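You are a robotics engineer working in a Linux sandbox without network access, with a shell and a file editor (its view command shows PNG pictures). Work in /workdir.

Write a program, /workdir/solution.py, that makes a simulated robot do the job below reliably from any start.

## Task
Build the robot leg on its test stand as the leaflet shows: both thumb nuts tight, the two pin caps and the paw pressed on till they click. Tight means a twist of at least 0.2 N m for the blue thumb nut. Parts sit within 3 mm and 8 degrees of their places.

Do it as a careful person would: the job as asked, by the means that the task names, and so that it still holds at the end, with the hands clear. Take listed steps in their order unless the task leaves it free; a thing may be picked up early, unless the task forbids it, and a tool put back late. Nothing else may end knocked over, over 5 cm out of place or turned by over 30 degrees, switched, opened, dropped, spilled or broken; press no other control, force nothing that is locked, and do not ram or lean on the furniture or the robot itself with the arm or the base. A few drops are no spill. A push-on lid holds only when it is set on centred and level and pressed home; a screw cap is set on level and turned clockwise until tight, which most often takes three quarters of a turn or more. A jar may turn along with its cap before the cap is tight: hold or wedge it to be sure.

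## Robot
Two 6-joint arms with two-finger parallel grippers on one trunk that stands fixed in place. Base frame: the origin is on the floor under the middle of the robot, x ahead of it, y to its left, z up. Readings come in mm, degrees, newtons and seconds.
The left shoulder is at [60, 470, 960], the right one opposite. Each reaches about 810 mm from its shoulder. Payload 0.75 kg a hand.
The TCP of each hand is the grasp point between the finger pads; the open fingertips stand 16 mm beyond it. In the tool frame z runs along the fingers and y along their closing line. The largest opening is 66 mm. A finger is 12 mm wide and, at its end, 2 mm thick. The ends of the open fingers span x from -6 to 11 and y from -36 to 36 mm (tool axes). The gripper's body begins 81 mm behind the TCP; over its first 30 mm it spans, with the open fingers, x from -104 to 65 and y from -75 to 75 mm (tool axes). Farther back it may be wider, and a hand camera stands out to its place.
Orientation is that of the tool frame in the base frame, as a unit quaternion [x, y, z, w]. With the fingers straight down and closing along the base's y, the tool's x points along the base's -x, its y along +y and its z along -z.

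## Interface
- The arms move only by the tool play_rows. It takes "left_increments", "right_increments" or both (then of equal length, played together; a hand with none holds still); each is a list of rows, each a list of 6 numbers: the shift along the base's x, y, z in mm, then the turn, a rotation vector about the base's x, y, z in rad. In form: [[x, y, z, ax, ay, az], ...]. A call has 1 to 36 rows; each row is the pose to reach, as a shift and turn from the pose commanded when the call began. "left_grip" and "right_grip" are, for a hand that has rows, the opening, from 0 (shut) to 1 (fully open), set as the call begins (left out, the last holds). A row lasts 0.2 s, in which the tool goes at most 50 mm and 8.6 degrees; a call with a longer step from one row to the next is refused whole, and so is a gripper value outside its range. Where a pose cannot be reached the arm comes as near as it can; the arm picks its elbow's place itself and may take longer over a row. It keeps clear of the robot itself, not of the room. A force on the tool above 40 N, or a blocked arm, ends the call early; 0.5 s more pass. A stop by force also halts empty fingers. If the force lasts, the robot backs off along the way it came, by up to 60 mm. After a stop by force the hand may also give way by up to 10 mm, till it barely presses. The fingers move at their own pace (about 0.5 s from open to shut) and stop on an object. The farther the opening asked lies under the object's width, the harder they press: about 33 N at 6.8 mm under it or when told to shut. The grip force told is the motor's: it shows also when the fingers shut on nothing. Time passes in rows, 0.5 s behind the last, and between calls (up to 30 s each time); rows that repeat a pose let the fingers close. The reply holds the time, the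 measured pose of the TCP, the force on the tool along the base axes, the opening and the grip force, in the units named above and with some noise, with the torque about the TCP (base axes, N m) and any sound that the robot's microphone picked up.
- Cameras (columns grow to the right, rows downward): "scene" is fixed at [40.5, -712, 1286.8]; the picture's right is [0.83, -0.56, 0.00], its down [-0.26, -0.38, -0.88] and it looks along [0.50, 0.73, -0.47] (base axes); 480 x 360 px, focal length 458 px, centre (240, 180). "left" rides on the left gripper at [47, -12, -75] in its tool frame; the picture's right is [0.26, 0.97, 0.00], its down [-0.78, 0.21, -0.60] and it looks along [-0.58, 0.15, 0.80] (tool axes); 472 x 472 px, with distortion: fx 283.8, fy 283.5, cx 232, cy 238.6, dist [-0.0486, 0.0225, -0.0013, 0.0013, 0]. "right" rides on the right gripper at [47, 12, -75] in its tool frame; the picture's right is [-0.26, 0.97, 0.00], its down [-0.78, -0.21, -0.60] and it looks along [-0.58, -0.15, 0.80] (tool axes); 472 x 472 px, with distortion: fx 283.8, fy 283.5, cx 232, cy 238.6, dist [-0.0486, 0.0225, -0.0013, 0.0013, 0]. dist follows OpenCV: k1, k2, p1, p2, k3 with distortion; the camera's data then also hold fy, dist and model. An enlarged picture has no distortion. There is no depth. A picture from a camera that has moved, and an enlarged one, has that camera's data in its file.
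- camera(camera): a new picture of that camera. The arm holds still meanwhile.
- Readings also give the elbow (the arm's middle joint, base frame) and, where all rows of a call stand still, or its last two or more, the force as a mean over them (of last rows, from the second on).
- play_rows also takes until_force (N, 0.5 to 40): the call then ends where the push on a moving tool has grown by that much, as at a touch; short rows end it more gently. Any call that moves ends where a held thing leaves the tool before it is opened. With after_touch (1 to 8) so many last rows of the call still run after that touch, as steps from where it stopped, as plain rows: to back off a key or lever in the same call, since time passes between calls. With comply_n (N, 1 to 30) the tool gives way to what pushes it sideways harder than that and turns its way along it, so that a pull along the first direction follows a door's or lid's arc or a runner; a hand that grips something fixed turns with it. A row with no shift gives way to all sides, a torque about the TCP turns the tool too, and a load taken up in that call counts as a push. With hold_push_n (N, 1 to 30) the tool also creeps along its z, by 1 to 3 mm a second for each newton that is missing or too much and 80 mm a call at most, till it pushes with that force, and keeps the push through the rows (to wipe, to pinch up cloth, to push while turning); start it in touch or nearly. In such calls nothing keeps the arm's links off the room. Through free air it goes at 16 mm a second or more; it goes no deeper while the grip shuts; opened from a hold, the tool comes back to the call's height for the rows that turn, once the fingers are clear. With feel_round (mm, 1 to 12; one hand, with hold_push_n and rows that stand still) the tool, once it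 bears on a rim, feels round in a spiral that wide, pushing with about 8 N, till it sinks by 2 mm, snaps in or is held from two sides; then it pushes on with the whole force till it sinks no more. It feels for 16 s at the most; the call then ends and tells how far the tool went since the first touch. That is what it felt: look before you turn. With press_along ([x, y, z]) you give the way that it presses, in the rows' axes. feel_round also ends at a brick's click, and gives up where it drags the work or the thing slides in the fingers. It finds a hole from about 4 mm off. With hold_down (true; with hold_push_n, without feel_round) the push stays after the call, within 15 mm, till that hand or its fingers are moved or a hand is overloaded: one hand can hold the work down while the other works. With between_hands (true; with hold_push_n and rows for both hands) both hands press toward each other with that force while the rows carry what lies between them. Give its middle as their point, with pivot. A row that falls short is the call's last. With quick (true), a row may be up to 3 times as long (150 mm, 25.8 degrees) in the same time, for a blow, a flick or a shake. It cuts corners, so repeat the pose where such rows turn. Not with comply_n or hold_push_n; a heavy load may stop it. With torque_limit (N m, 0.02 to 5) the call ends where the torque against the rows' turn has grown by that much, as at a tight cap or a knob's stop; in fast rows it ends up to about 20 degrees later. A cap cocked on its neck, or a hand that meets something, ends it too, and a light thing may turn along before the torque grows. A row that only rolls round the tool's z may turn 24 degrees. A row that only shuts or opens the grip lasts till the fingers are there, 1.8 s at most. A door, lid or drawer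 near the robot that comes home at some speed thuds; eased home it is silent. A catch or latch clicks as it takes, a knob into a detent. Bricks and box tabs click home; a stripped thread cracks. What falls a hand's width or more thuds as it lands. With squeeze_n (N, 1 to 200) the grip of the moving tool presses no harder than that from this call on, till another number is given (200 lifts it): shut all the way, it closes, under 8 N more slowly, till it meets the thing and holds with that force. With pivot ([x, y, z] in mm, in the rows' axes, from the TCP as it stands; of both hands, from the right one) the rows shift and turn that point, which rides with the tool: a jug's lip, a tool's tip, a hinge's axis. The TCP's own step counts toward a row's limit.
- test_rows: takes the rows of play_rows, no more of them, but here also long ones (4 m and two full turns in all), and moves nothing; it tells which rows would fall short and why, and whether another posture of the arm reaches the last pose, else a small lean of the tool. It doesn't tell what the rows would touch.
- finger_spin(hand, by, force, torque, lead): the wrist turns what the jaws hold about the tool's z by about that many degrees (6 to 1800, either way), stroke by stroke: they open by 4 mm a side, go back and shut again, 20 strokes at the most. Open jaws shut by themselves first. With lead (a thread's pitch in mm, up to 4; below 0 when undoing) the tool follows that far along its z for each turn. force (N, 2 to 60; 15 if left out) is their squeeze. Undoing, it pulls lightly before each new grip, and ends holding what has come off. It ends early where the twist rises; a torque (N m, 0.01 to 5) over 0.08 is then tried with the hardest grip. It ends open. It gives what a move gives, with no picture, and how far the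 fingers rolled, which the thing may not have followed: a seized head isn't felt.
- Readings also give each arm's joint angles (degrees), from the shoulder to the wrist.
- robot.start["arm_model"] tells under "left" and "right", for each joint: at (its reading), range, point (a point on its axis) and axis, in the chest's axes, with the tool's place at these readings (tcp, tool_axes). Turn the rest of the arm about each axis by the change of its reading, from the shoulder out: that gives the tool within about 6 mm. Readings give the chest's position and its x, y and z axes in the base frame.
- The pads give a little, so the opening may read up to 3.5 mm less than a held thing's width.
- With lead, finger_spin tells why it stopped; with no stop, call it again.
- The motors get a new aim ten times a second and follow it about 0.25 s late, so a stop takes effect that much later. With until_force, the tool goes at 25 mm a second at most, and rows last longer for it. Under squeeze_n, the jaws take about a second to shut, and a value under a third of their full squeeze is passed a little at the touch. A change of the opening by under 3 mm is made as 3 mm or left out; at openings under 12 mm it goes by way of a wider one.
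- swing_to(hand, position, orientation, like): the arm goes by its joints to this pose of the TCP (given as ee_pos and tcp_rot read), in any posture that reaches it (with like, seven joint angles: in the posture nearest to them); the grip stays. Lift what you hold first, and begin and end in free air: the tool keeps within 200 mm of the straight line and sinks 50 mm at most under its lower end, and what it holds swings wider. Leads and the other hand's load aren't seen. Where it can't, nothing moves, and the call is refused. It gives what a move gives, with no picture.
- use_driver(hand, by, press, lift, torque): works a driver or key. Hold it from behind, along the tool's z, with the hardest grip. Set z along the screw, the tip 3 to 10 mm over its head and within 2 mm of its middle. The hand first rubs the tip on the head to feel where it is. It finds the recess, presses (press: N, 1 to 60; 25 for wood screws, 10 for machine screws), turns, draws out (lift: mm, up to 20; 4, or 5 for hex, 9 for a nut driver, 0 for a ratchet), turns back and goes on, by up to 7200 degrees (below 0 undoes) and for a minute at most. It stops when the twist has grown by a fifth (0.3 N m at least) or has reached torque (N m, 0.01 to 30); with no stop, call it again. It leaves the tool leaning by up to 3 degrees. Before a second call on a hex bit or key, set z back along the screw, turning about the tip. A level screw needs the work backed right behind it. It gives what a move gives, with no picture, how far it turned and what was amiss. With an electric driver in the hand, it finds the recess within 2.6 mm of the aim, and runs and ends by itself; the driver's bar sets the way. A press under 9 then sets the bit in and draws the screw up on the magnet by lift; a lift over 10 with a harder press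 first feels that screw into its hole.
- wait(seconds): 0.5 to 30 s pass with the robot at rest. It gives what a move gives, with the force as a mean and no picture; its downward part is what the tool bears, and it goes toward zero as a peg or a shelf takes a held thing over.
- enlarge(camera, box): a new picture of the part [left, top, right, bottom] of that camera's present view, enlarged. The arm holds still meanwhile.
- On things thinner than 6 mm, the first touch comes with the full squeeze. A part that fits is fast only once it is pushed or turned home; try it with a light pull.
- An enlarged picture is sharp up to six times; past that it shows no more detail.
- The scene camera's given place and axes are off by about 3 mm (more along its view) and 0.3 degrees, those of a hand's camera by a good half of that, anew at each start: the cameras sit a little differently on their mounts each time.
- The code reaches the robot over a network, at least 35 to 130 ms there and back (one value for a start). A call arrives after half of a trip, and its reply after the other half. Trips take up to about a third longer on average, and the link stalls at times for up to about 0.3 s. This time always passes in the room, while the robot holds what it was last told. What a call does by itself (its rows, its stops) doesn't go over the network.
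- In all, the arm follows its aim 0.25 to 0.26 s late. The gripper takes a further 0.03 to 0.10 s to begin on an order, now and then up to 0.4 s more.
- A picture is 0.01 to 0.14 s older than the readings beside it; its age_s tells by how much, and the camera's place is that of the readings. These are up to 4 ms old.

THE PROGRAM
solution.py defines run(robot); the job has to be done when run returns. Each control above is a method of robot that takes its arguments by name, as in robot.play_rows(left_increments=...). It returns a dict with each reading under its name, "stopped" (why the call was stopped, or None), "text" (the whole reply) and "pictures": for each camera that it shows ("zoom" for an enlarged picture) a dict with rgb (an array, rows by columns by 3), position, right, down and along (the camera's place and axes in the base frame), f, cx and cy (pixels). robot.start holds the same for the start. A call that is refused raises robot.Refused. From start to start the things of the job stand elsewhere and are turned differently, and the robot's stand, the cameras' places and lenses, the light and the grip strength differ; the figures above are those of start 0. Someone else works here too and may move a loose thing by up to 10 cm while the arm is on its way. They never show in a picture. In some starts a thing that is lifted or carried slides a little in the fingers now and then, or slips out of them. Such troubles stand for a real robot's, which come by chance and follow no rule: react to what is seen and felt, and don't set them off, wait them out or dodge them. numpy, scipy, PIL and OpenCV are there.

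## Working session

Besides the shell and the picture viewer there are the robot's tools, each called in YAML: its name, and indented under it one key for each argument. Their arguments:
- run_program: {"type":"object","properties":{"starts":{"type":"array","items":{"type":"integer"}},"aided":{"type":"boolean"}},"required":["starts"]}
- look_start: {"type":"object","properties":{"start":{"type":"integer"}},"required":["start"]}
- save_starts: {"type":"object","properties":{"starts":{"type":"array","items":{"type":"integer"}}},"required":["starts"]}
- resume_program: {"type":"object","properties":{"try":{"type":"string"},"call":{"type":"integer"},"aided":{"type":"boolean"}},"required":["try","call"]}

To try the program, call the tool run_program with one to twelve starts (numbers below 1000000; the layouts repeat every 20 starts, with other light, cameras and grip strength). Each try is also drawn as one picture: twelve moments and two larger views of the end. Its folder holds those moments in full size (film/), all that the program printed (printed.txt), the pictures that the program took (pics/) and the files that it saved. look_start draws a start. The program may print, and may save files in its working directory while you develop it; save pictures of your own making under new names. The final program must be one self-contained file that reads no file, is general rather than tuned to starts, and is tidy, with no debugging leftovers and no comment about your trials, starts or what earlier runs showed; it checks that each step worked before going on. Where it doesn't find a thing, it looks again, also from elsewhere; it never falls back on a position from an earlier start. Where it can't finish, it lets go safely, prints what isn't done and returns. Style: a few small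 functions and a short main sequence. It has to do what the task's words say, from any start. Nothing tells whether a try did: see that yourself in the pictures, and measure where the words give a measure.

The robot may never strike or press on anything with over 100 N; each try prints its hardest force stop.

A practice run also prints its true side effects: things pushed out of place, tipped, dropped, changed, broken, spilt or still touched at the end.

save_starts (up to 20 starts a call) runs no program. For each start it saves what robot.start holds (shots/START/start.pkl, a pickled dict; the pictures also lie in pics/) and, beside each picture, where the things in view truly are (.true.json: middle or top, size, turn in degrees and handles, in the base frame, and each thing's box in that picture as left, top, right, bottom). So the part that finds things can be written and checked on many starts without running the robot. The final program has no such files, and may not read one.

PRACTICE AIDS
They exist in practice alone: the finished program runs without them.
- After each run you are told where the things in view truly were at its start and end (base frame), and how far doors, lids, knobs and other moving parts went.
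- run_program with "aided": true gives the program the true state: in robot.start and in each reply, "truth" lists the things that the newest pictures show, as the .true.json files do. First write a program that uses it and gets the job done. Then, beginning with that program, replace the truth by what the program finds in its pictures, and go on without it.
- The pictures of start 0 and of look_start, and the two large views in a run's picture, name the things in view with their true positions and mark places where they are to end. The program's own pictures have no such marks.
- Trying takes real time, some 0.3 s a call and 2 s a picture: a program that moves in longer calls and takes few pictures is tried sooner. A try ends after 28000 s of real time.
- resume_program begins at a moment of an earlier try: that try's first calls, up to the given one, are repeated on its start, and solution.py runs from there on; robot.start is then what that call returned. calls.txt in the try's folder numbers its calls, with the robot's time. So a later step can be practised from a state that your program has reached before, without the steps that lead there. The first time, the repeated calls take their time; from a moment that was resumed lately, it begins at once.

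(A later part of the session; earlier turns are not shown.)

View /workdir/v/a.png

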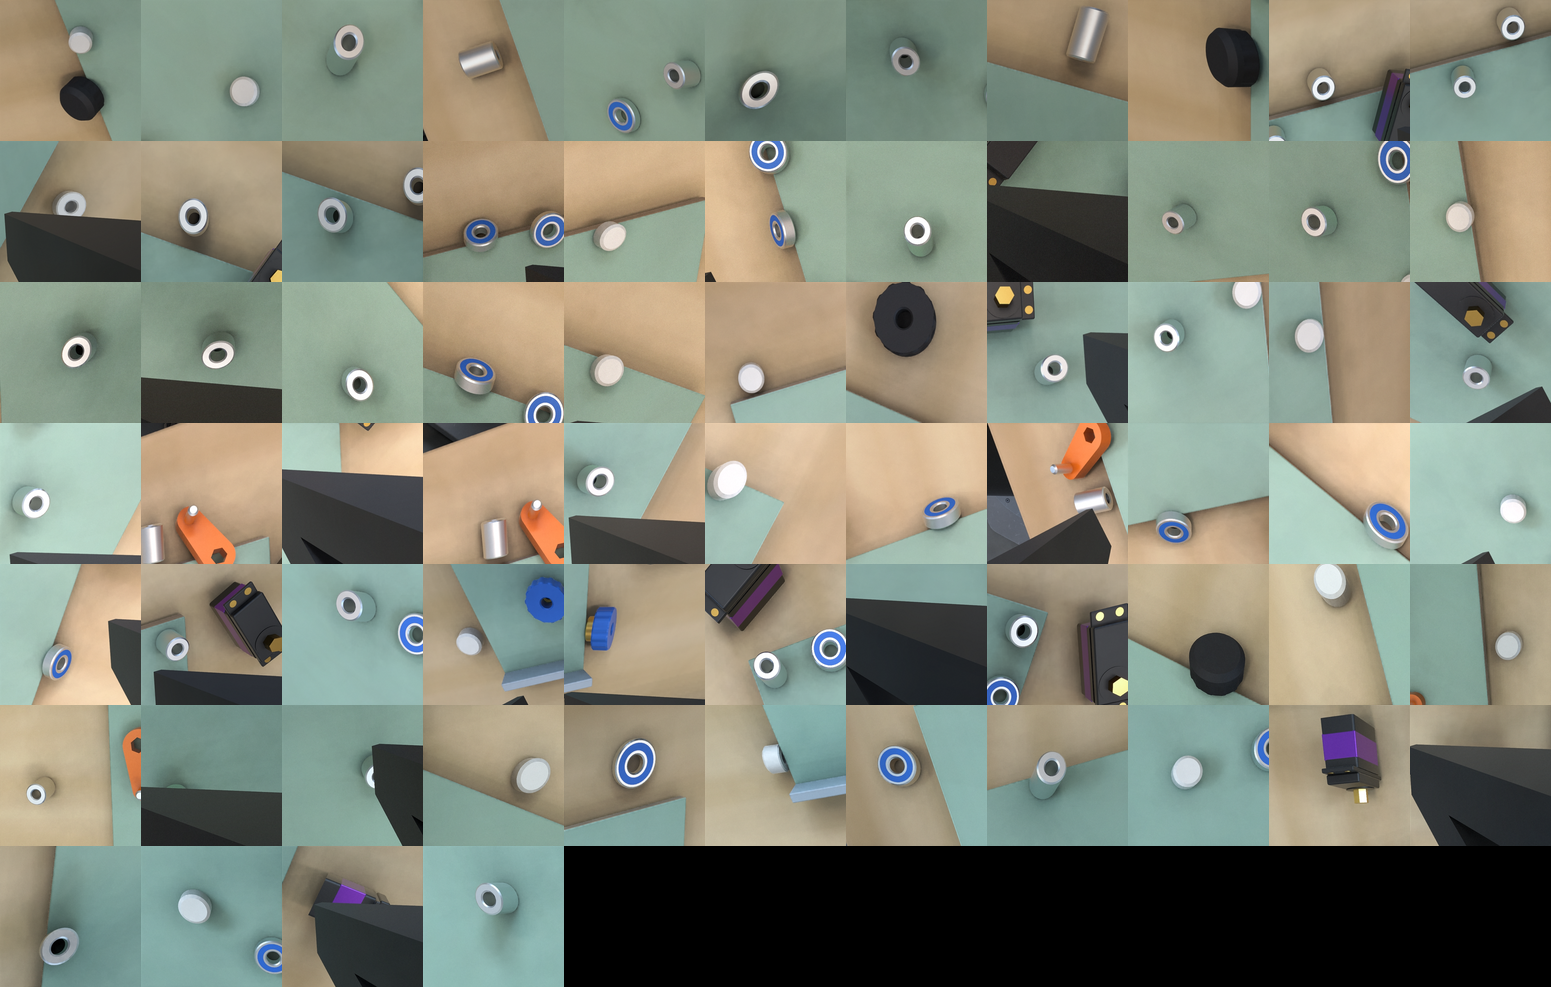

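```bash
cd /workdir && ls -la . src exp && cat src/a_geo.py src/b_arm.py
```

```text
.:
total 652092
drwxr-xr-x  9 agent agent      4096 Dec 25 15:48 .
drwxr-xr-x 22 root  root       4096 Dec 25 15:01 ..
-rw-r--r--  1 agent agent       196 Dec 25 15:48 an.py
-rw-r--r--  1 agent agent      2336 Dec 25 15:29 armfit.py
-rw-r--r--  1 agent agent 253005093 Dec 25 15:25 b0.pkl
-rw-r--r--  1 agent agent 226366520 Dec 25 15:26 b1.pkl
-rw-r--r--  1 agent agent 188211266 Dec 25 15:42 b2.pkl
-rw-r--r--  1 agent agent      3239 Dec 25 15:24 bund.py
-rw-r--r--  1 agent agent       523 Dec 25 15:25 bund2.py
-rw-r--r--  1 agent agent       812 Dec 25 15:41 bund3.py
-rw-r--r--  1 agent agent      1403 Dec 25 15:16 dev.py
drwxr-xr-x  2 agent agent      4096 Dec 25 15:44 exp
-rw-r--r--  1 agent agent      1516 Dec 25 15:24 fing.py
-rw-r--r--  1 agent agent      2185 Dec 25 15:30 kp.py
-rw-r--r--  1 agent agent       566 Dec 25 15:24 ls.py
-rw-r--r--  1 agent agent      8836 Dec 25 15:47 models_dev.py
-rw-r--r--  1 agent agent       753 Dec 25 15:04 mont.py
-rw-r--r--  1 agent agent      1377 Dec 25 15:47 off.py
-rw-r--r--  1 agent agent      5507 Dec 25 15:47 old_fit.py
-rw-r--r--  1 agent agent      5893 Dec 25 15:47 old_geo.py
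-rw-r--r--  1 agent agent      1797 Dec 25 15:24 p1.pkl
drwxr-xr-x  2 agent agent      4096 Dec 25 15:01 pics
-rw-r--r--  1 agent agent      1073 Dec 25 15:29 reach.py
drwxr-xr-x 25 agent agent      4096 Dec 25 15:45 runs
drwxr-xr-x 22 agent agent      4096 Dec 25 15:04 shots
-rw-r--r--  1 agent agent     13008 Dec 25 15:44 solution.py
drwxr-xr-x  2 agent agent      4096 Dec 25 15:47 src
drwxr-xr-x  3 agent agent      4096 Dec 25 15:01 start0
-rw-r--r--  1 agent agent      1354 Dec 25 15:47 t_cal.py
-rw-r--r--  1 agent agent      2237 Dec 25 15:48 t_col.py
drwxr-xr-x  2 agent agent      4096 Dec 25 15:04 v

exp:
total 56
drwxr-xr-x 2 agent agent 4096 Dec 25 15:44 .
drwxr-xr-x 9 agent agent 4096 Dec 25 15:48 ..
-rw-r--r-- 1 agent agent 3830 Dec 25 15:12 base.py
-rw-r--r-- 1 agent agent  979 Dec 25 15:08 e1.py
-rw-r--r-- 1 agent agent 1944 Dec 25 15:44 e10.py
-rw-r--r-- 1 agent agent  712 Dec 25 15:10 e2.py
-rw-r--r-- 1 agent agent 1409 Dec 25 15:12 e3.py
-rw-r--r-- 1 agent agent  972 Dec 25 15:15 e4.py
-rw-r--r-- 1 agent agent 1943 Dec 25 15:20 e5.py
-rw-r--r-- 1 agent agent  967 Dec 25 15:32 e6.py
-rw-r--r-- 1 agent agent  980 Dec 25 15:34 e7.py
-rw-r--r-- 1 agent agent 1053 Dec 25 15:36 e8.py
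-rw-r--r-- 1 agent agent 1816 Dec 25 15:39 e9.py
-rw-r--r-- 1 agent agent  818 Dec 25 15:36 log.py

src:
total 44
drwxr-xr-x 2 agent agent 4096 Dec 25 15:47 .
drwxr-xr-x 9 agent agent 4096 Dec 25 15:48 ..
-rw-r--r-- 1 agent agent 6014 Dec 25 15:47 a_geo.py
-rw-r--r-- 1 agent agent 5013 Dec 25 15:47 b_arm.py
-rw-r--r-- 1 agent agent 5800 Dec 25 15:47 c_fit.py
-rw-r--r-- 1 agent agent 4327 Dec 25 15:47 d_parts.py
-rw-r--r-- 1 agent agent 2207 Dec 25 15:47 f_calib.py
import itertools

import cv2
import numpy as np
from scipy.spatial import ConvexHull
from scipy.spatial.transform import Rotation

# ---------------------------------------------------------------- poses (4 x 4, mm)

X, Y, Z = np.eye(3)
DEG = np.pi / 180
norm = np.linalg.norm
inv = np.linalg.inv


def unit(v):
    return v / (norm(v, axis=-1, keepdims=True) + 1e-12)


def pose(p=(0, 0, 0), R=np.eye(3)):
    T = np.eye(4)
    T[:3, :3], T[:3, 3] = R, p
    return T


def rot(vector):
    return cv2.Rodrigues(np.array(vector, float))[0]


def rotvec(R):
    return Rotation.from_matrix(R[:3, :3]).as_rotvec()


def flat(x, y, z, yaw=0):
    return pose((x, y, z), rot(Z * yaw * DEG))


def yaw_of(T):
    return np.arctan2(T[1, 0], T[0, 0]) / DEG


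def apply(T, points):
    return np.asarray(points, float) @ T[:3, :3].T + T[:3, 3]


def moved(T, step):
    """T shifted and turned about its own origin, both along the outer axes."""
    return pose(T[:3, 3] + step[:3], rot(step[3:]) @ T[:3, :3])


def gap(A, B):
    """The step that moves B to A."""
    return np.r_[A[:3, 3] - B[:3, 3], rotvec(A[:3, :3] @ B[:3, :3].T)]


def swing(a, b):
    """The least turn that takes direction a to b."""
    axis = np.cross(a, b)
    return rot(unit(axis if norm(axis) > 1e-9 else np.cross(a, [.6, .8, 0])) * np.arctan2(norm(axis), a @ b))


# ---------------------------------------------------------------- shapes


def ring(r, z, x=0, y=0, n=36, start=0):
    a = np.arange(n) * 2 * np.pi / n + start * DEG
    return np.c_[x + r * np.cos(a), y + r * np.sin(a), np.full(n, z)]


def lathe(profile, x=0, y=0, n=36):
    return np.vstack([ring(r, z, x, y, n) for r, z in profile])


def pin(r, z0, z1, x=0, y=0, chamfer=1):
    return lathe([(r, z0), (r, z1 - chamfer), (r - chamfer, z1)], x, y, 24)


def rect(x0, x1, y0, y1, z=0):
    return np.array([(x0, y0, z), (x1, y0, z), (x1, y1, z), (x0, y1, z)], float)


def slab(z0, z1, *outlines):
    outline = np.vstack(outlines) * [1, 1, 0]
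    return np.vstack([outline + Z * z0, outline + Z * z1])


class Shape:
    """Coloured convex solids and flat marks on them, with points sampled along all their edges."""

    def __init__(self, solids, marks=(), spacing=1.):
        self.solids, self.colours, self.marks = [s for _, s in solids], [c for c, _ in solids], marks
        hulls = [ConvexHull(s) for s in self.solids]
        self.planes = [np.unique(h.equations.round(5), axis=0) for h in hulls]
        self.balls = np.array([[*s.mean(0), norm(s - s.mean(0), axis=1).max()] for s in self.solids])
        self.corners = np.vstack([s[h.vertices] for s, h in zip(self.solids, hulls)])
        self.middle = (self.corners.min(0) + self.corners.max(0)) / 2
        self.radius = norm(self.corners - self.middle, axis=1).max()
        vertices, edges = [], []
        for points, hull in zip(self.solids, hulls):
            for f, k in itertools.product(range(len(hull.simplices)), range(3)):
                normals = hull.equations[[f, hull.neighbors[f, k]], :3]
                if f < hull.neighbors[f, k] and normals[0] @ normals[1] < .9999:
                    edges.append([*np.delete(hull.simplices[f], k) + len(vertices), *normals.ravel(), 0])
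            vertices.extend(points)
        for _, points, normal in marks:
            n = len(points)
            edges += [[len(vertices) + i, len(vertices) + (i + 1) % n, *normal, *normal, 1] for i in range(n)]
            vertices.extend(points)
        vertices, edges = np.array(vertices), np.array(edges)
        ends = edges[:, :2].astype(int)
        count = np.ceil(norm(vertices[ends[:, 1]] - vertices[ends[:, 0]], axis=1) / spacing).astype(int)
        share = np.concatenate([(np.arange(n) + .5) / n for n in count])[:, None]
        edges, ends = np.repeat(edges, count, 0), np.repeat(ends, count, 0)
        a, b, n1, n2 = vertices[ends[:, 0]], vertices[ends[:, 1]], edges[:, 2:5], edges[:, 5:8]
        points = a + share * (b - a)
        keep = ~self.inside(points, -.1)
        for out, face in ((n1, n2), (n2, n1)):
            along = unit(out - face * np.sum(out * face, 1, keepdims=True))
            flush = self.inside(points + .3 * along - .05 * face) & ~self.inside(points + .3 * along + .05 * face)
            keep &= ~flush | (edges[:, 8] > 0)
        self.points, self.tangents, self.n1, self.n2 = points[keep], unit(b - a)[keep], n1[keep], n2[keep]
        self.crease = ((np.sum(n1 * n2, 1) < .9) | (edges[:, 8] > 0))[keep]
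        self.vertices, self.ends, self.share = vertices, ends[keep], share[keep]  # DEV
        self.probes = self.points[np.unique((self.points / 2 / spacing).round(), axis=0, return_index=True)[1]]

    def distance(self, points):
        """A lower bound of each point's distance from the shape; negative inside."""
        return np.min([(points @ p[:, :3].T + p[:, 3]).max(1) for p in self.planes], axis=0)

    def inside(self, points, margin=0.):
        return self.distance(points) < margin

    def hides(self, points, eye, margin):
        """Which points cannot be seen from the eye, with the solids grown by the margin."""
        hidden = np.zeros(len(points), bool)
        rays = unit(points - eye)
        for planes, ball in zip(self.planes, self.balls):
            near = np.flatnonzero(~hidden & (norm(np.cross(rays, ball[:3] - eye), axis=1) < ball[3] + 2 * abs(margin)))
            start = points[near] @ planes[:, :3].T + planes[:, 3] - margin
            slope = planes[:, :3] @ eye + planes[:, 3] - margin - start
            t = -start / np.where(abs(slope) < 1e-9, 1e-9, slope)
            enter = np.where(slope <= -1e-9, t, 0).max(1, initial=0)
            hidden[near] = enter < np.where(slope > -1e-9, t, 1).min(1, initial=1)
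        return hidden

    def outline(self, eye):
        """Indices of the edge points that face the eye."""
        to_eye = eye - self.points
        f1, f2 = np.sum(self.n1 * to_eye, 1) > 0, np.sum(self.n2 * to_eye, 1) > 0
        return np.flatnonzero((f1 != f2) | (self.crease & f1))



# ---------------------------------------------------------------- the arms

LOWEST_JOINTS = np.array([-170, -100, 14, -120, 12, -170])
HIGHEST_JOINTS = np.array([170, 67, 172, 120, 122, 170])
FRICTION = np.array([.3, .65, .5, .12, .12, .3])        # degrees by which each joint trails its aim
SAG = np.array([0, .14, .1, .16, .11, 0])               # degrees of sag for each mm that a degree lifts the tool


def forward(q):
    """The tool's pose from the shoulder at joint angles q, and how each degree of them moves it."""
    T, frames = np.eye(4), []
    links = (0, 0, 0), (0, 0, 0), (59.55, 0, 300), (0, 0, 300), (0, 0, 0), (0, 0, 0)
    for angle, axis, link in zip(q, (Z, Y, Y, Z, Y, Z), links):
        T = T @ pose(link, rot(axis * angle * DEG))
        frames.append((T[:3, 3], T[:3, :3] @ axis))
    T = T @ pose(Z * 199.8)
    points, axes = np.array(frames).transpose(1, 0, 2)
    return T, np.c_[np.cross(axes, T[:3, 3] - points), axes].T * DEG


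def backward(T):
    """The joint angles, elbow up, that put the tool at T from the shoulder; the elbow's is 0 out of reach."""
    x, y, z = T[:3, 3] - 199.8 * T[:3, 2]
    upper, offset = np.hypot(59.55, 300), np.arctan2(59.55, 300)
    bend = np.arccos(np.clip((x * x + y * y + z * z - upper ** 2 - 300 ** 2) / (600 * upper), -1, 1))
    lean = np.arctan2(np.hypot(x, y), z) - np.arctan2(300 * np.sin(bend), upper + 300 * np.cos(bend))
    turn = np.arctan2(y, x)
    M = (rot(Z * turn) @ rot(Y * (lean + bend))).T @ T[:3, :3]
    wrist = np.arctan2(M[1, 2], M[0, 2]), np.arccos(np.clip(M[2, 2], -1, 1)), np.arctan2(M[2, 1], -M[2, 0])
    return np.array([turn, lean - offset, (bend + offset) * (bend > 0), *wrist]) / DEG


def camera_pose(picture):
    axes = np.array([picture["right"], picture["down"], picture["along"]]).T
    return pose(picture["position"], Rotation.from_matrix(axes).as_matrix())


class Arm:
    """One arm: its readings, the errors in them, and moves that allow for its soft, sticky joints."""

    def __init__(self, robot, side):
        self.robot, self.side = robot, side
        s = self.sign = 1 if side == "left" else -1
        self.shoulder = pose((60, 470 * s, 960))
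        self.errors, self.blind = np.zeros(17), 3.
        self.seat = camera_pose(dict(position=(47, -12.6 * s, -75.5), right=(.2565 * s, .9665, 0),
                                     down=(-.7755, .206 * s, -.5965), along=(-.577, .153 * s, .8025)))
        self.note(robot.start)
        self.told_mount = inv(self.read) @ camera_pose(robot.start["pictures"][side])
        self.sent = self.shoulder @ forward(self.q + self.sag(self.q))[0]
        self.trim = np.zeros(6)

    def note(self, reply):
        self.reply = reply
        self.read = pose(reply[self.side + "_ee_pos"], Rotation.from_quat(reply[self.side + "_tcp_rot"]).as_matrix())
        self.q = backward(inv(self.shoulder) @ self.read)
        self.opening = reply[self.side + "_opening"]

    def base(self):
        return moved(self.shoulder, np.r_[self.errors[6:9], self.errors[9:11] * DEG, 0])

    @property
    def mount(self):
        return moved(self.seat, self.errors[11:] * np.repeat([1, DEG], 3))

    def tool(self, q=None):
        """Where the tool truly is at these readings."""
        return self.base() @ forward((self.q if q is None else q) + self.errors[:6])[0]

    def joints(self, T):
        """The readings at which the tool truly is at T."""
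        return backward(inv(self.base()) @ T) - self.errors[:6]

    def slopes(self, q, point):
        """How each of the errors moves what the camera sees at this point."""
        def about(steps, origin):
            return np.vstack([steps[:3] + np.cross(steps[3:].T, point - origin).T, steps[3:]])
        tool, units = self.tool(q), np.diag(np.repeat([1, DEG], 3))
        return np.hstack([about(forward(q + self.errors[:6])[1], tool[:3, 3]), about(units[:, :5], self.base()[:3, 3]),
                          about(np.kron(np.eye(2), tool[:3, :3]) @ units, (tool @ self.mount)[:3, 3])])

    def sag(self, q):
        return SAG * forward(q)[1][2]

    def play(self, aims, grip=None, **options):
        """Sends the motors through these joint angles, one a row; longer steps are split."""
        poses = [self.sent]
        for q0, q1 in zip([backward(inv(self.shoulder) @ self.sent), *aims], aims):
            step = gap(forward(q1)[0], forward(q0)[0])
            turns = abs(q1 - q0)
            n = int(max(norm(step[:3]) / 36, norm(step[3:]) / DEG / 6.5, turns[:3].sum() / 8, turns[3:].max() / 7)) + 1
            poses += [self.shoulder @ forward(q0 + (q1 - q0) * (k + 1) / n)[0] for k in range(n)]
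        for first in range(1, len(poses), 36):
            rows = {self.side + "_increments": [gap(T, self.sent).tolist() for T in poses[first:first + 36]]}
            if grip is not None:
                rows[self.side + "_grip"] = float(np.clip(grip / 66, 0, 1))
            self.note(self.robot.play_rows(**rows, **options))
            self.sent = poses[first:first + 36][-1]
```

```bash
cd /workdir && cat src/c_fit.py src/d_parts.py src/f_calib.py
```

```text
# ---------------------------------------------------------------- fitting shapes to pictures


class View:
    """An enlarged picture from a hand's camera, with the arm's readings at that moment."""

    def __init__(self, picture, arm):
        self.rgb, self.arm, self.opening = np.asarray(picture["rgb"]), arm, arm.opening
        self.q = backward(inv(arm.shoulder) @ camera_pose(picture) @ inv(arm.told_mount))
        self.f, self.centre = picture["f"], np.array([picture["cx"], picture["cy"]]) - .5
        self.size = np.array(self.rgb.shape[1::-1])
        self.blurred = {}
        self.place()

    def place(self):
        self.tool = self.arm.tool(self.q)
        self.T = self.tool @ self.arm.mount
        self.screens = [(FINGER, self.tool @ T, self.arm.blind) for T in fingers(self.opening)]

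    def project(self, points):
        c = apply(inv(self.T), points)
        return c[..., :2] / np.maximum(c[..., 2:], 1) * self.f + self.centre, c

    def rays(self, pixels):
        d = (np.asarray(pixels, float) - self.centre) / self.f
        return np.concatenate([d, np.ones_like(d[..., :1])], -1) @ self.T[:3, :3].T

    def on_level(self, pixels, z):
        d = self.rays(pixels)
        return self.T[:3, 3] + d * (z - self.T[2, 3]) / np.minimum(d[..., 2:], -1e-3)

    def sample(self, pixels, blur=1.):
        if blur not in self.blurred:
            self.blurred[blur] = cv2.GaussianBlur(np.sqrt(self.rgb.astype("f4") + 12), (0, 0), blur)
        return cv2.remap(self.blurred[blur], pixels.astype("f4"), None, cv2.INTER_LINEAR, borderMode=cv2.BORDER_REPLICATE)

    def shows(self, points, screens=(), border=4):
        pixels, c = self.project(points)
        seen = (c[:, 2] > 15) & (pixels > border).all(1) & (pixels < self.size - 1 - border).all(1)
        for shape, T, margin in [*screens, *self.screens]:
            back = inv(T)
            seen[seen] = ~shape.hides(apply(back, points[seen]), apply(back, self.T[:3, 3]), margin)
        return seen


class Edges:
    """For each edge point of a shape that a view shows, the colour steps found across it."""

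    def __init__(self, view, shape, T, reach, screens=(), most=500):
        index = shape.outline(apply(inv(T), view.T[:3, 3]))
        index = index[view.shows(apply(T, shape.points[index]), [(shape, T, -.1), *screens])]
        self.index = index = index[::len(index) // most + 1]
        self.view, self.local = view, shape.points[index]
        points = apply(T, self.local)
        self.pixels, c = view.project(points)
        along = unit(view.project(points + shape.tangents[index] @ T[:3, :3].T * .1)[0] - self.pixels)
        self.normals = along[:, ::-1] * [1, -1]
        self.scale = view.f / c[:, 2]
        self.offsets = self.weights = np.zeros((0, 5))
        if not len(index):
            return
        pixels = reach * np.median(self.scale)
        step = int(np.clip(pixels // 12 + 1, 1, 6))
        across = np.arange(-int(pixels / step) - 4, int(pixels / step) + 5) * step
        line = self.pixels[:, None] + across[:, None] * self.normals[:, None]
        profile = sum(view.sample(line + s * step * along[:, None], .7 * step) for s in (-2, 0, 2)) / 3
        slope = norm(profile[:, 2:] - profile[:, :-2], axis=2)
        left, mid, right = slope[:, :-2], slope[:, 1:-1], slope[:, 2:]
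        floor = np.percentile(slope, 25, axis=1, keepdims=True)
        peak = np.where((mid > left) & (mid >= right), np.maximum(mid - floor - .08, 0), 0)
        place = across[2:-2] + step * .5 * (left - right) / np.minimum(left + right - 2 * mid, -1e-6)
        best = np.argsort(-peak, axis=1)[:, :5]
        self.offsets = np.take_along_axis(place, best, 1)
        strength = np.take_along_axis(peak, best, 1)
        self.weights = strength / (strength + .5)

    def match(self, T, tolerance):
        """Misses (mm), their weights and their change with a step of T."""
        points = apply(T, self.local)
        pixels, c = self.view.project(points)
        shift = np.sum((pixels - self.pixels) * self.normals, 1)
        misses = (self.offsets - shift[:, None]) / self.scale[:, None]
        width = np.maximum(tolerance, 1 / self.scale)[:, None]
        weights = self.weights / (1 + (misses / width) ** 2) ** 2
        pick = np.arange(len(points)), weights.argmax(1)
        across = np.c_[self.normals, -np.sum(self.normals * c[:, :2], 1) / c[:, 2]] @ self.view.T[:3, :3].T
        return misses[pick], weights[pick], np.c_[across, np.cross(points - T[:3, 3], across)]


def spread(shift, turn):
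    """Information matrix of a pose known to so many mm and degrees (one number or three each)."""
    return np.diag(np.r_[np.ones(3) * shift, np.ones(3) * turn * DEG] ** -2.)


class Fit:
    """The pose near a guess at which a shape's edges lie best on those of the views."""

    def __init__(self, shape, guess, views, prior, reach=4., screens=(), finest=.15, anchor=None):
        self.T = guess
        anchor = guess if anchor is None else anchor
        while True:
            edges = [Edges(view, shape, self.T, reach, screens) for view in views]
            for tolerance in np.array([.6, .5, .4, .3]) * reach:
                misses, weights, slopes = map(np.concatenate, zip(*[e.match(self.T, tolerance) for e in edges]))
                noise = np.concatenate([np.maximum(tolerance, 1.5 / e.scale) for e in edges])
                pull = slopes.T * weights / noise ** 2 / 2
                self.information = pull @ slopes
                self.T = moved(self.T, np.linalg.solve(self.information + prior, pull @ misses + prior @ gap(anchor, self.T)))
            if reach * .3 <= finest:
                break
            reach = max(reach / 2, finest / .3 - 1e-9)
        self.count = len(weights)
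        self.score = weights.sum() / (len(weights) + 10)



# ---------------------------------------------------------------- the things, each in its own frame

TABLE = 740
MID, SHAFT, KNEE = 107, 52, 167         # along the thigh from the hip stud
LEVER = -11.83, 25.38                   # the crank's pin from the shaft, and the shin's from the knee
BEAM = flat(0, 0, 0, -40)               # the shin's beam from the knee
FOOT = apply(BEAM, (100, 0, 0))[:2]


def disc(colour, r, z, x=0, y=0, facing=1):
    return colour, ring(r, z, x, y, 24), Z * facing


def block(colour, x0, x1, y0, y1, z0, z1, T=np.eye(4)):
    return colour, apply(T, slab(z0, z1, rect(x0, x1, y0, y1)))


def barrel(colour, r, height, low, high):
    return colour, lathe([(r - low, 0), (r, low + .01), (r, height - high), (r - high, height)])


FORK = flat(KNEE, 0, 0) @ BEAM
STAND = Shape([("black", slab(0, 8.5, *[ring(10, 0, x, y) for x in (-8, 252) for y in (-75, 41)])),
               *[(None, slab(8.5, 36.5, ring(8, 0, x))) for x in (0, MID)],
               *[(None, pin(2.95, 36.5, 83, x)) for x in (0, MID)],
               *[("grey", slab(8.5, z, ring(6, 0, x + LEVER[0], LEVER[1]))) for x, z in ((SHAFT, 53.7), (KNEE, 46.5))],
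               block("grey", 67.2, 108.6, -13.3, 13.3, 8.5, 46.5, FORK),
               *[block("grey", 67.2, 79, 9 * s, 13.3 * s, 46.5, 53.5, FORK) for s in (1, -1)]],
              [("white", rect(12, 112, -73.7, -60.5, 8.5), Z)], 2)
BOARD = Shape([block("green", -125, 125, -140, 140, 0, 11), block("grey", -125, 125, 134, 140, 11, 26.7)], spacing=3)
FRAME = Shape([("slate", slab(0, 8, ring(14, 0), ring(14, 0, KNEE), rect(41, 72.6, -17.5, 17.5))),
               (None, pin(3.9, 8, 33.5, KNEE))],
              [disc("black", 3.15, 8), disc("black", 3.15, 8, MID), (None, rect(21.7, 62.3, -10.3, 10.3, 8), Z)], 1.5)
ROD = Shape([("orange", slab(0, 6, ring(7, 0), ring(7, 0, KNEE - SHAFT)))],
            [disc(None, 3.18, 6, x) for x in (0, KNEE - SHAFT)], 1.5)
COVER = Shape([("white", slab(0, 6, ring(12.5, 0), ring(12.5, 0, KNEE)))],
              [disc(None, r, 6, x) for r, x in ((3.15, 0), (3.15, MID), (4.1, KNEE))], 1.5)
SHIN = Shape([("grey", slab(0, 15, ring(16, 0))), ("grey", slab(0, 15, ring(12.4, 0), ring(7, 0, *LEVER))),
              ("grey", apply(BEAM, slab(0, 15, rect(0, .1, -13.1, 13.1), rect(54.9, 55, -8.3, 8.3)))),
              block("grey", 54, 100, -8.3, 8.3, 0, 15, BEAM), ("grey", slab(0, 15, ring(11, 0, *FOOT))),
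              (None, pin(2.95, 15, 28, *LEVER)), (None, pin(3.95, 15, 25, *FOOT))],
             [disc(None, 11.2, 15)], 1.5)
SERVO = Shape([block("black", -19.7, 19.7, -9.9, 9.9, 0, 33.7), block("black", -26.5, 26.5, -9.2, 9.2, 26.7, 29.3),
               ("brass", slab(33.7, 43.5, ring(4.62, 0, 10, n=6)))],
              [*[disc("brass", 2.13, 29.3, 24 * s, 5 * t) for s in (1, -1) for t in (1, -1)],
               *[("purple", rect(-19.7, 19.7, 5.7, 27, 9.9 * s)[:, [0, 2, 1]], s * Y) for s in (1, -1)],
               *[("purple", rect(-9.9, 9.9, 5.7, 27, 19.7 * s)[:, [2, 0, 1]], s * X) for s in (1, -1)]])
CRANK = Shape([("orange", slab(0, 7.6, ring(9.5, 0), ring(7, 0, *LEVER))), (None, pin(2.95, 7.6, 20.7, *LEVER))],
              [(None, ring(4.8, 7.6, n=6), Z), (None, ring(4.8, 0, n=6), -Z)])
BEARING = Shape([barrel(None, 11, 7, .6, .6)],
                [disc(colour, r, z, facing=s) for z, s in ((7, 1), (0, -1))
                 for colour, r in (("blue", 9.2), (None, 6.05), (None, 4))])
SPACER = Shape([barrel(None, 7.55, 20, .7, .7)], [disc(None, 3.25, 20), disc(None, 3.25, 0, facing=-1)])
CAP = Shape([barrel("white", 8, 10.5, 0, 1.4)], [disc(None, 3.2, 0, facing=-1)])
NUT = Shape([("blue", lathe([(12.9, 5.5), (12.9, 14), (11.9, 14.9)])), ("brass", slab(0, 5.5, ring(6.7, 0)))],
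            [disc(None, 3.3, 14.9), disc(None, 3.3, 0, facing=-1)])
PAW = Shape([("black", lathe([(15.9, 0), (16, 13.2), (13, 17.6)]))], [disc("black", 4.2, 0, facing=-1)])

FINGER = Shape([("black", np.vstack([rect(-2.2, 7.9, 0, 1.4, 17), rect(-22.2, 20.3, 5, 27.8, -45)])),
                block("black", -22, 29, 4, 32, -85, -45)],
               [(None, np.array([(2.5, 1.8, -5), (-11, 4.9, -44), (11, 4.9, -44)]), -Y)][:0])
MIRROR = np.diag([1., -1, 1, 1])


def fingers(opening):
    """Both fingers' poses in the tool's frame."""
    return [side @ pose(Y * opening / 2) for side in (np.eye(4), MIRROR)]


# ---------------------------------------------------------------- calibration

ERROR_SIZES = np.r_[1, 1, 1.5, 3, 3, 3, 10, 10, 5, .5, .5, 2, 2, 2, .25, .25, .25]


class Thing:
    def __init__(self, name, shape, T=None):
        self.name, self.shape, self.T = name, shape, T


def calibrate(arms, views, landmarks, reach):
    """Fits the arms' errors and the landmarks' places to where each view shows the landmarks."""
    sightings = []
    for view, (k, thing) in itertools.product(views, enumerate(landmarks)):
        if view.shows(apply(thing.T, thing.shape.probes)).mean() > .2:
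            others = [(other.shape, other.T, 2) for other in landmarks if other is not thing]
            fit = Fit(thing.shape, thing.T, [view], spread(reach, reach / 6), reach, others, finest=.5)
            if fit.score > .2:
                known = inv(inv(fit.information + spread(500, 50)) + inv(spread(.3, .07)))
                sightings.append((view, k, inv(view.T) @ fit.T, known))
    size = 34 + 3 * len(landmarks)
    for tolerance in 30, 15, 8, 5, 4, 4:
        H = np.diag(np.r_[ERROR_SIZES, ERROR_SIZES, [100, 100, 1] * len(landmarks)] ** -2.)
        b = -H @ np.r_[arms[0].errors, arms[1].errors, np.zeros(size - 34)]
        misses = []
        for view, k, seen, known in sightings:
            view.place()
            A, first = np.zeros((6, size)), 17 * arms.index(view.arm)
            A[:, first:first + 17] = view.arm.slopes(view.q, landmarks[k].T[:3, 3])
            A[[0, 1, 5], 34 + 3 * k + np.arange(3)] = -1
            miss = gap(landmarks[k].T, view.T @ seen)
            misses.append(np.sqrt(miss @ known @ miss))
            pull = A.T @ known / (1 + (misses[-1] / tolerance) ** 2) ** (1 + (tolerance < 10))
            H, b = H + pull @ A, b + pull @ miss
        step = np.linalg.solve(H, b)
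        for arm, change in zip(arms, step[:34].reshape(2, 17)):
            arm.errors += change
        for thing, (x, y, turn) in zip(landmarks, step[34:].reshape(-1, 3)):
            thing.T = moved(thing.T, np.r_[x, y, 0, 0, 0, turn])
    for view in views:
        view.place()
    calibrate.C, calibrate.s = np.sqrt(np.diag(inv(H))), sightings  # DEV
    return np.array(misses)
```

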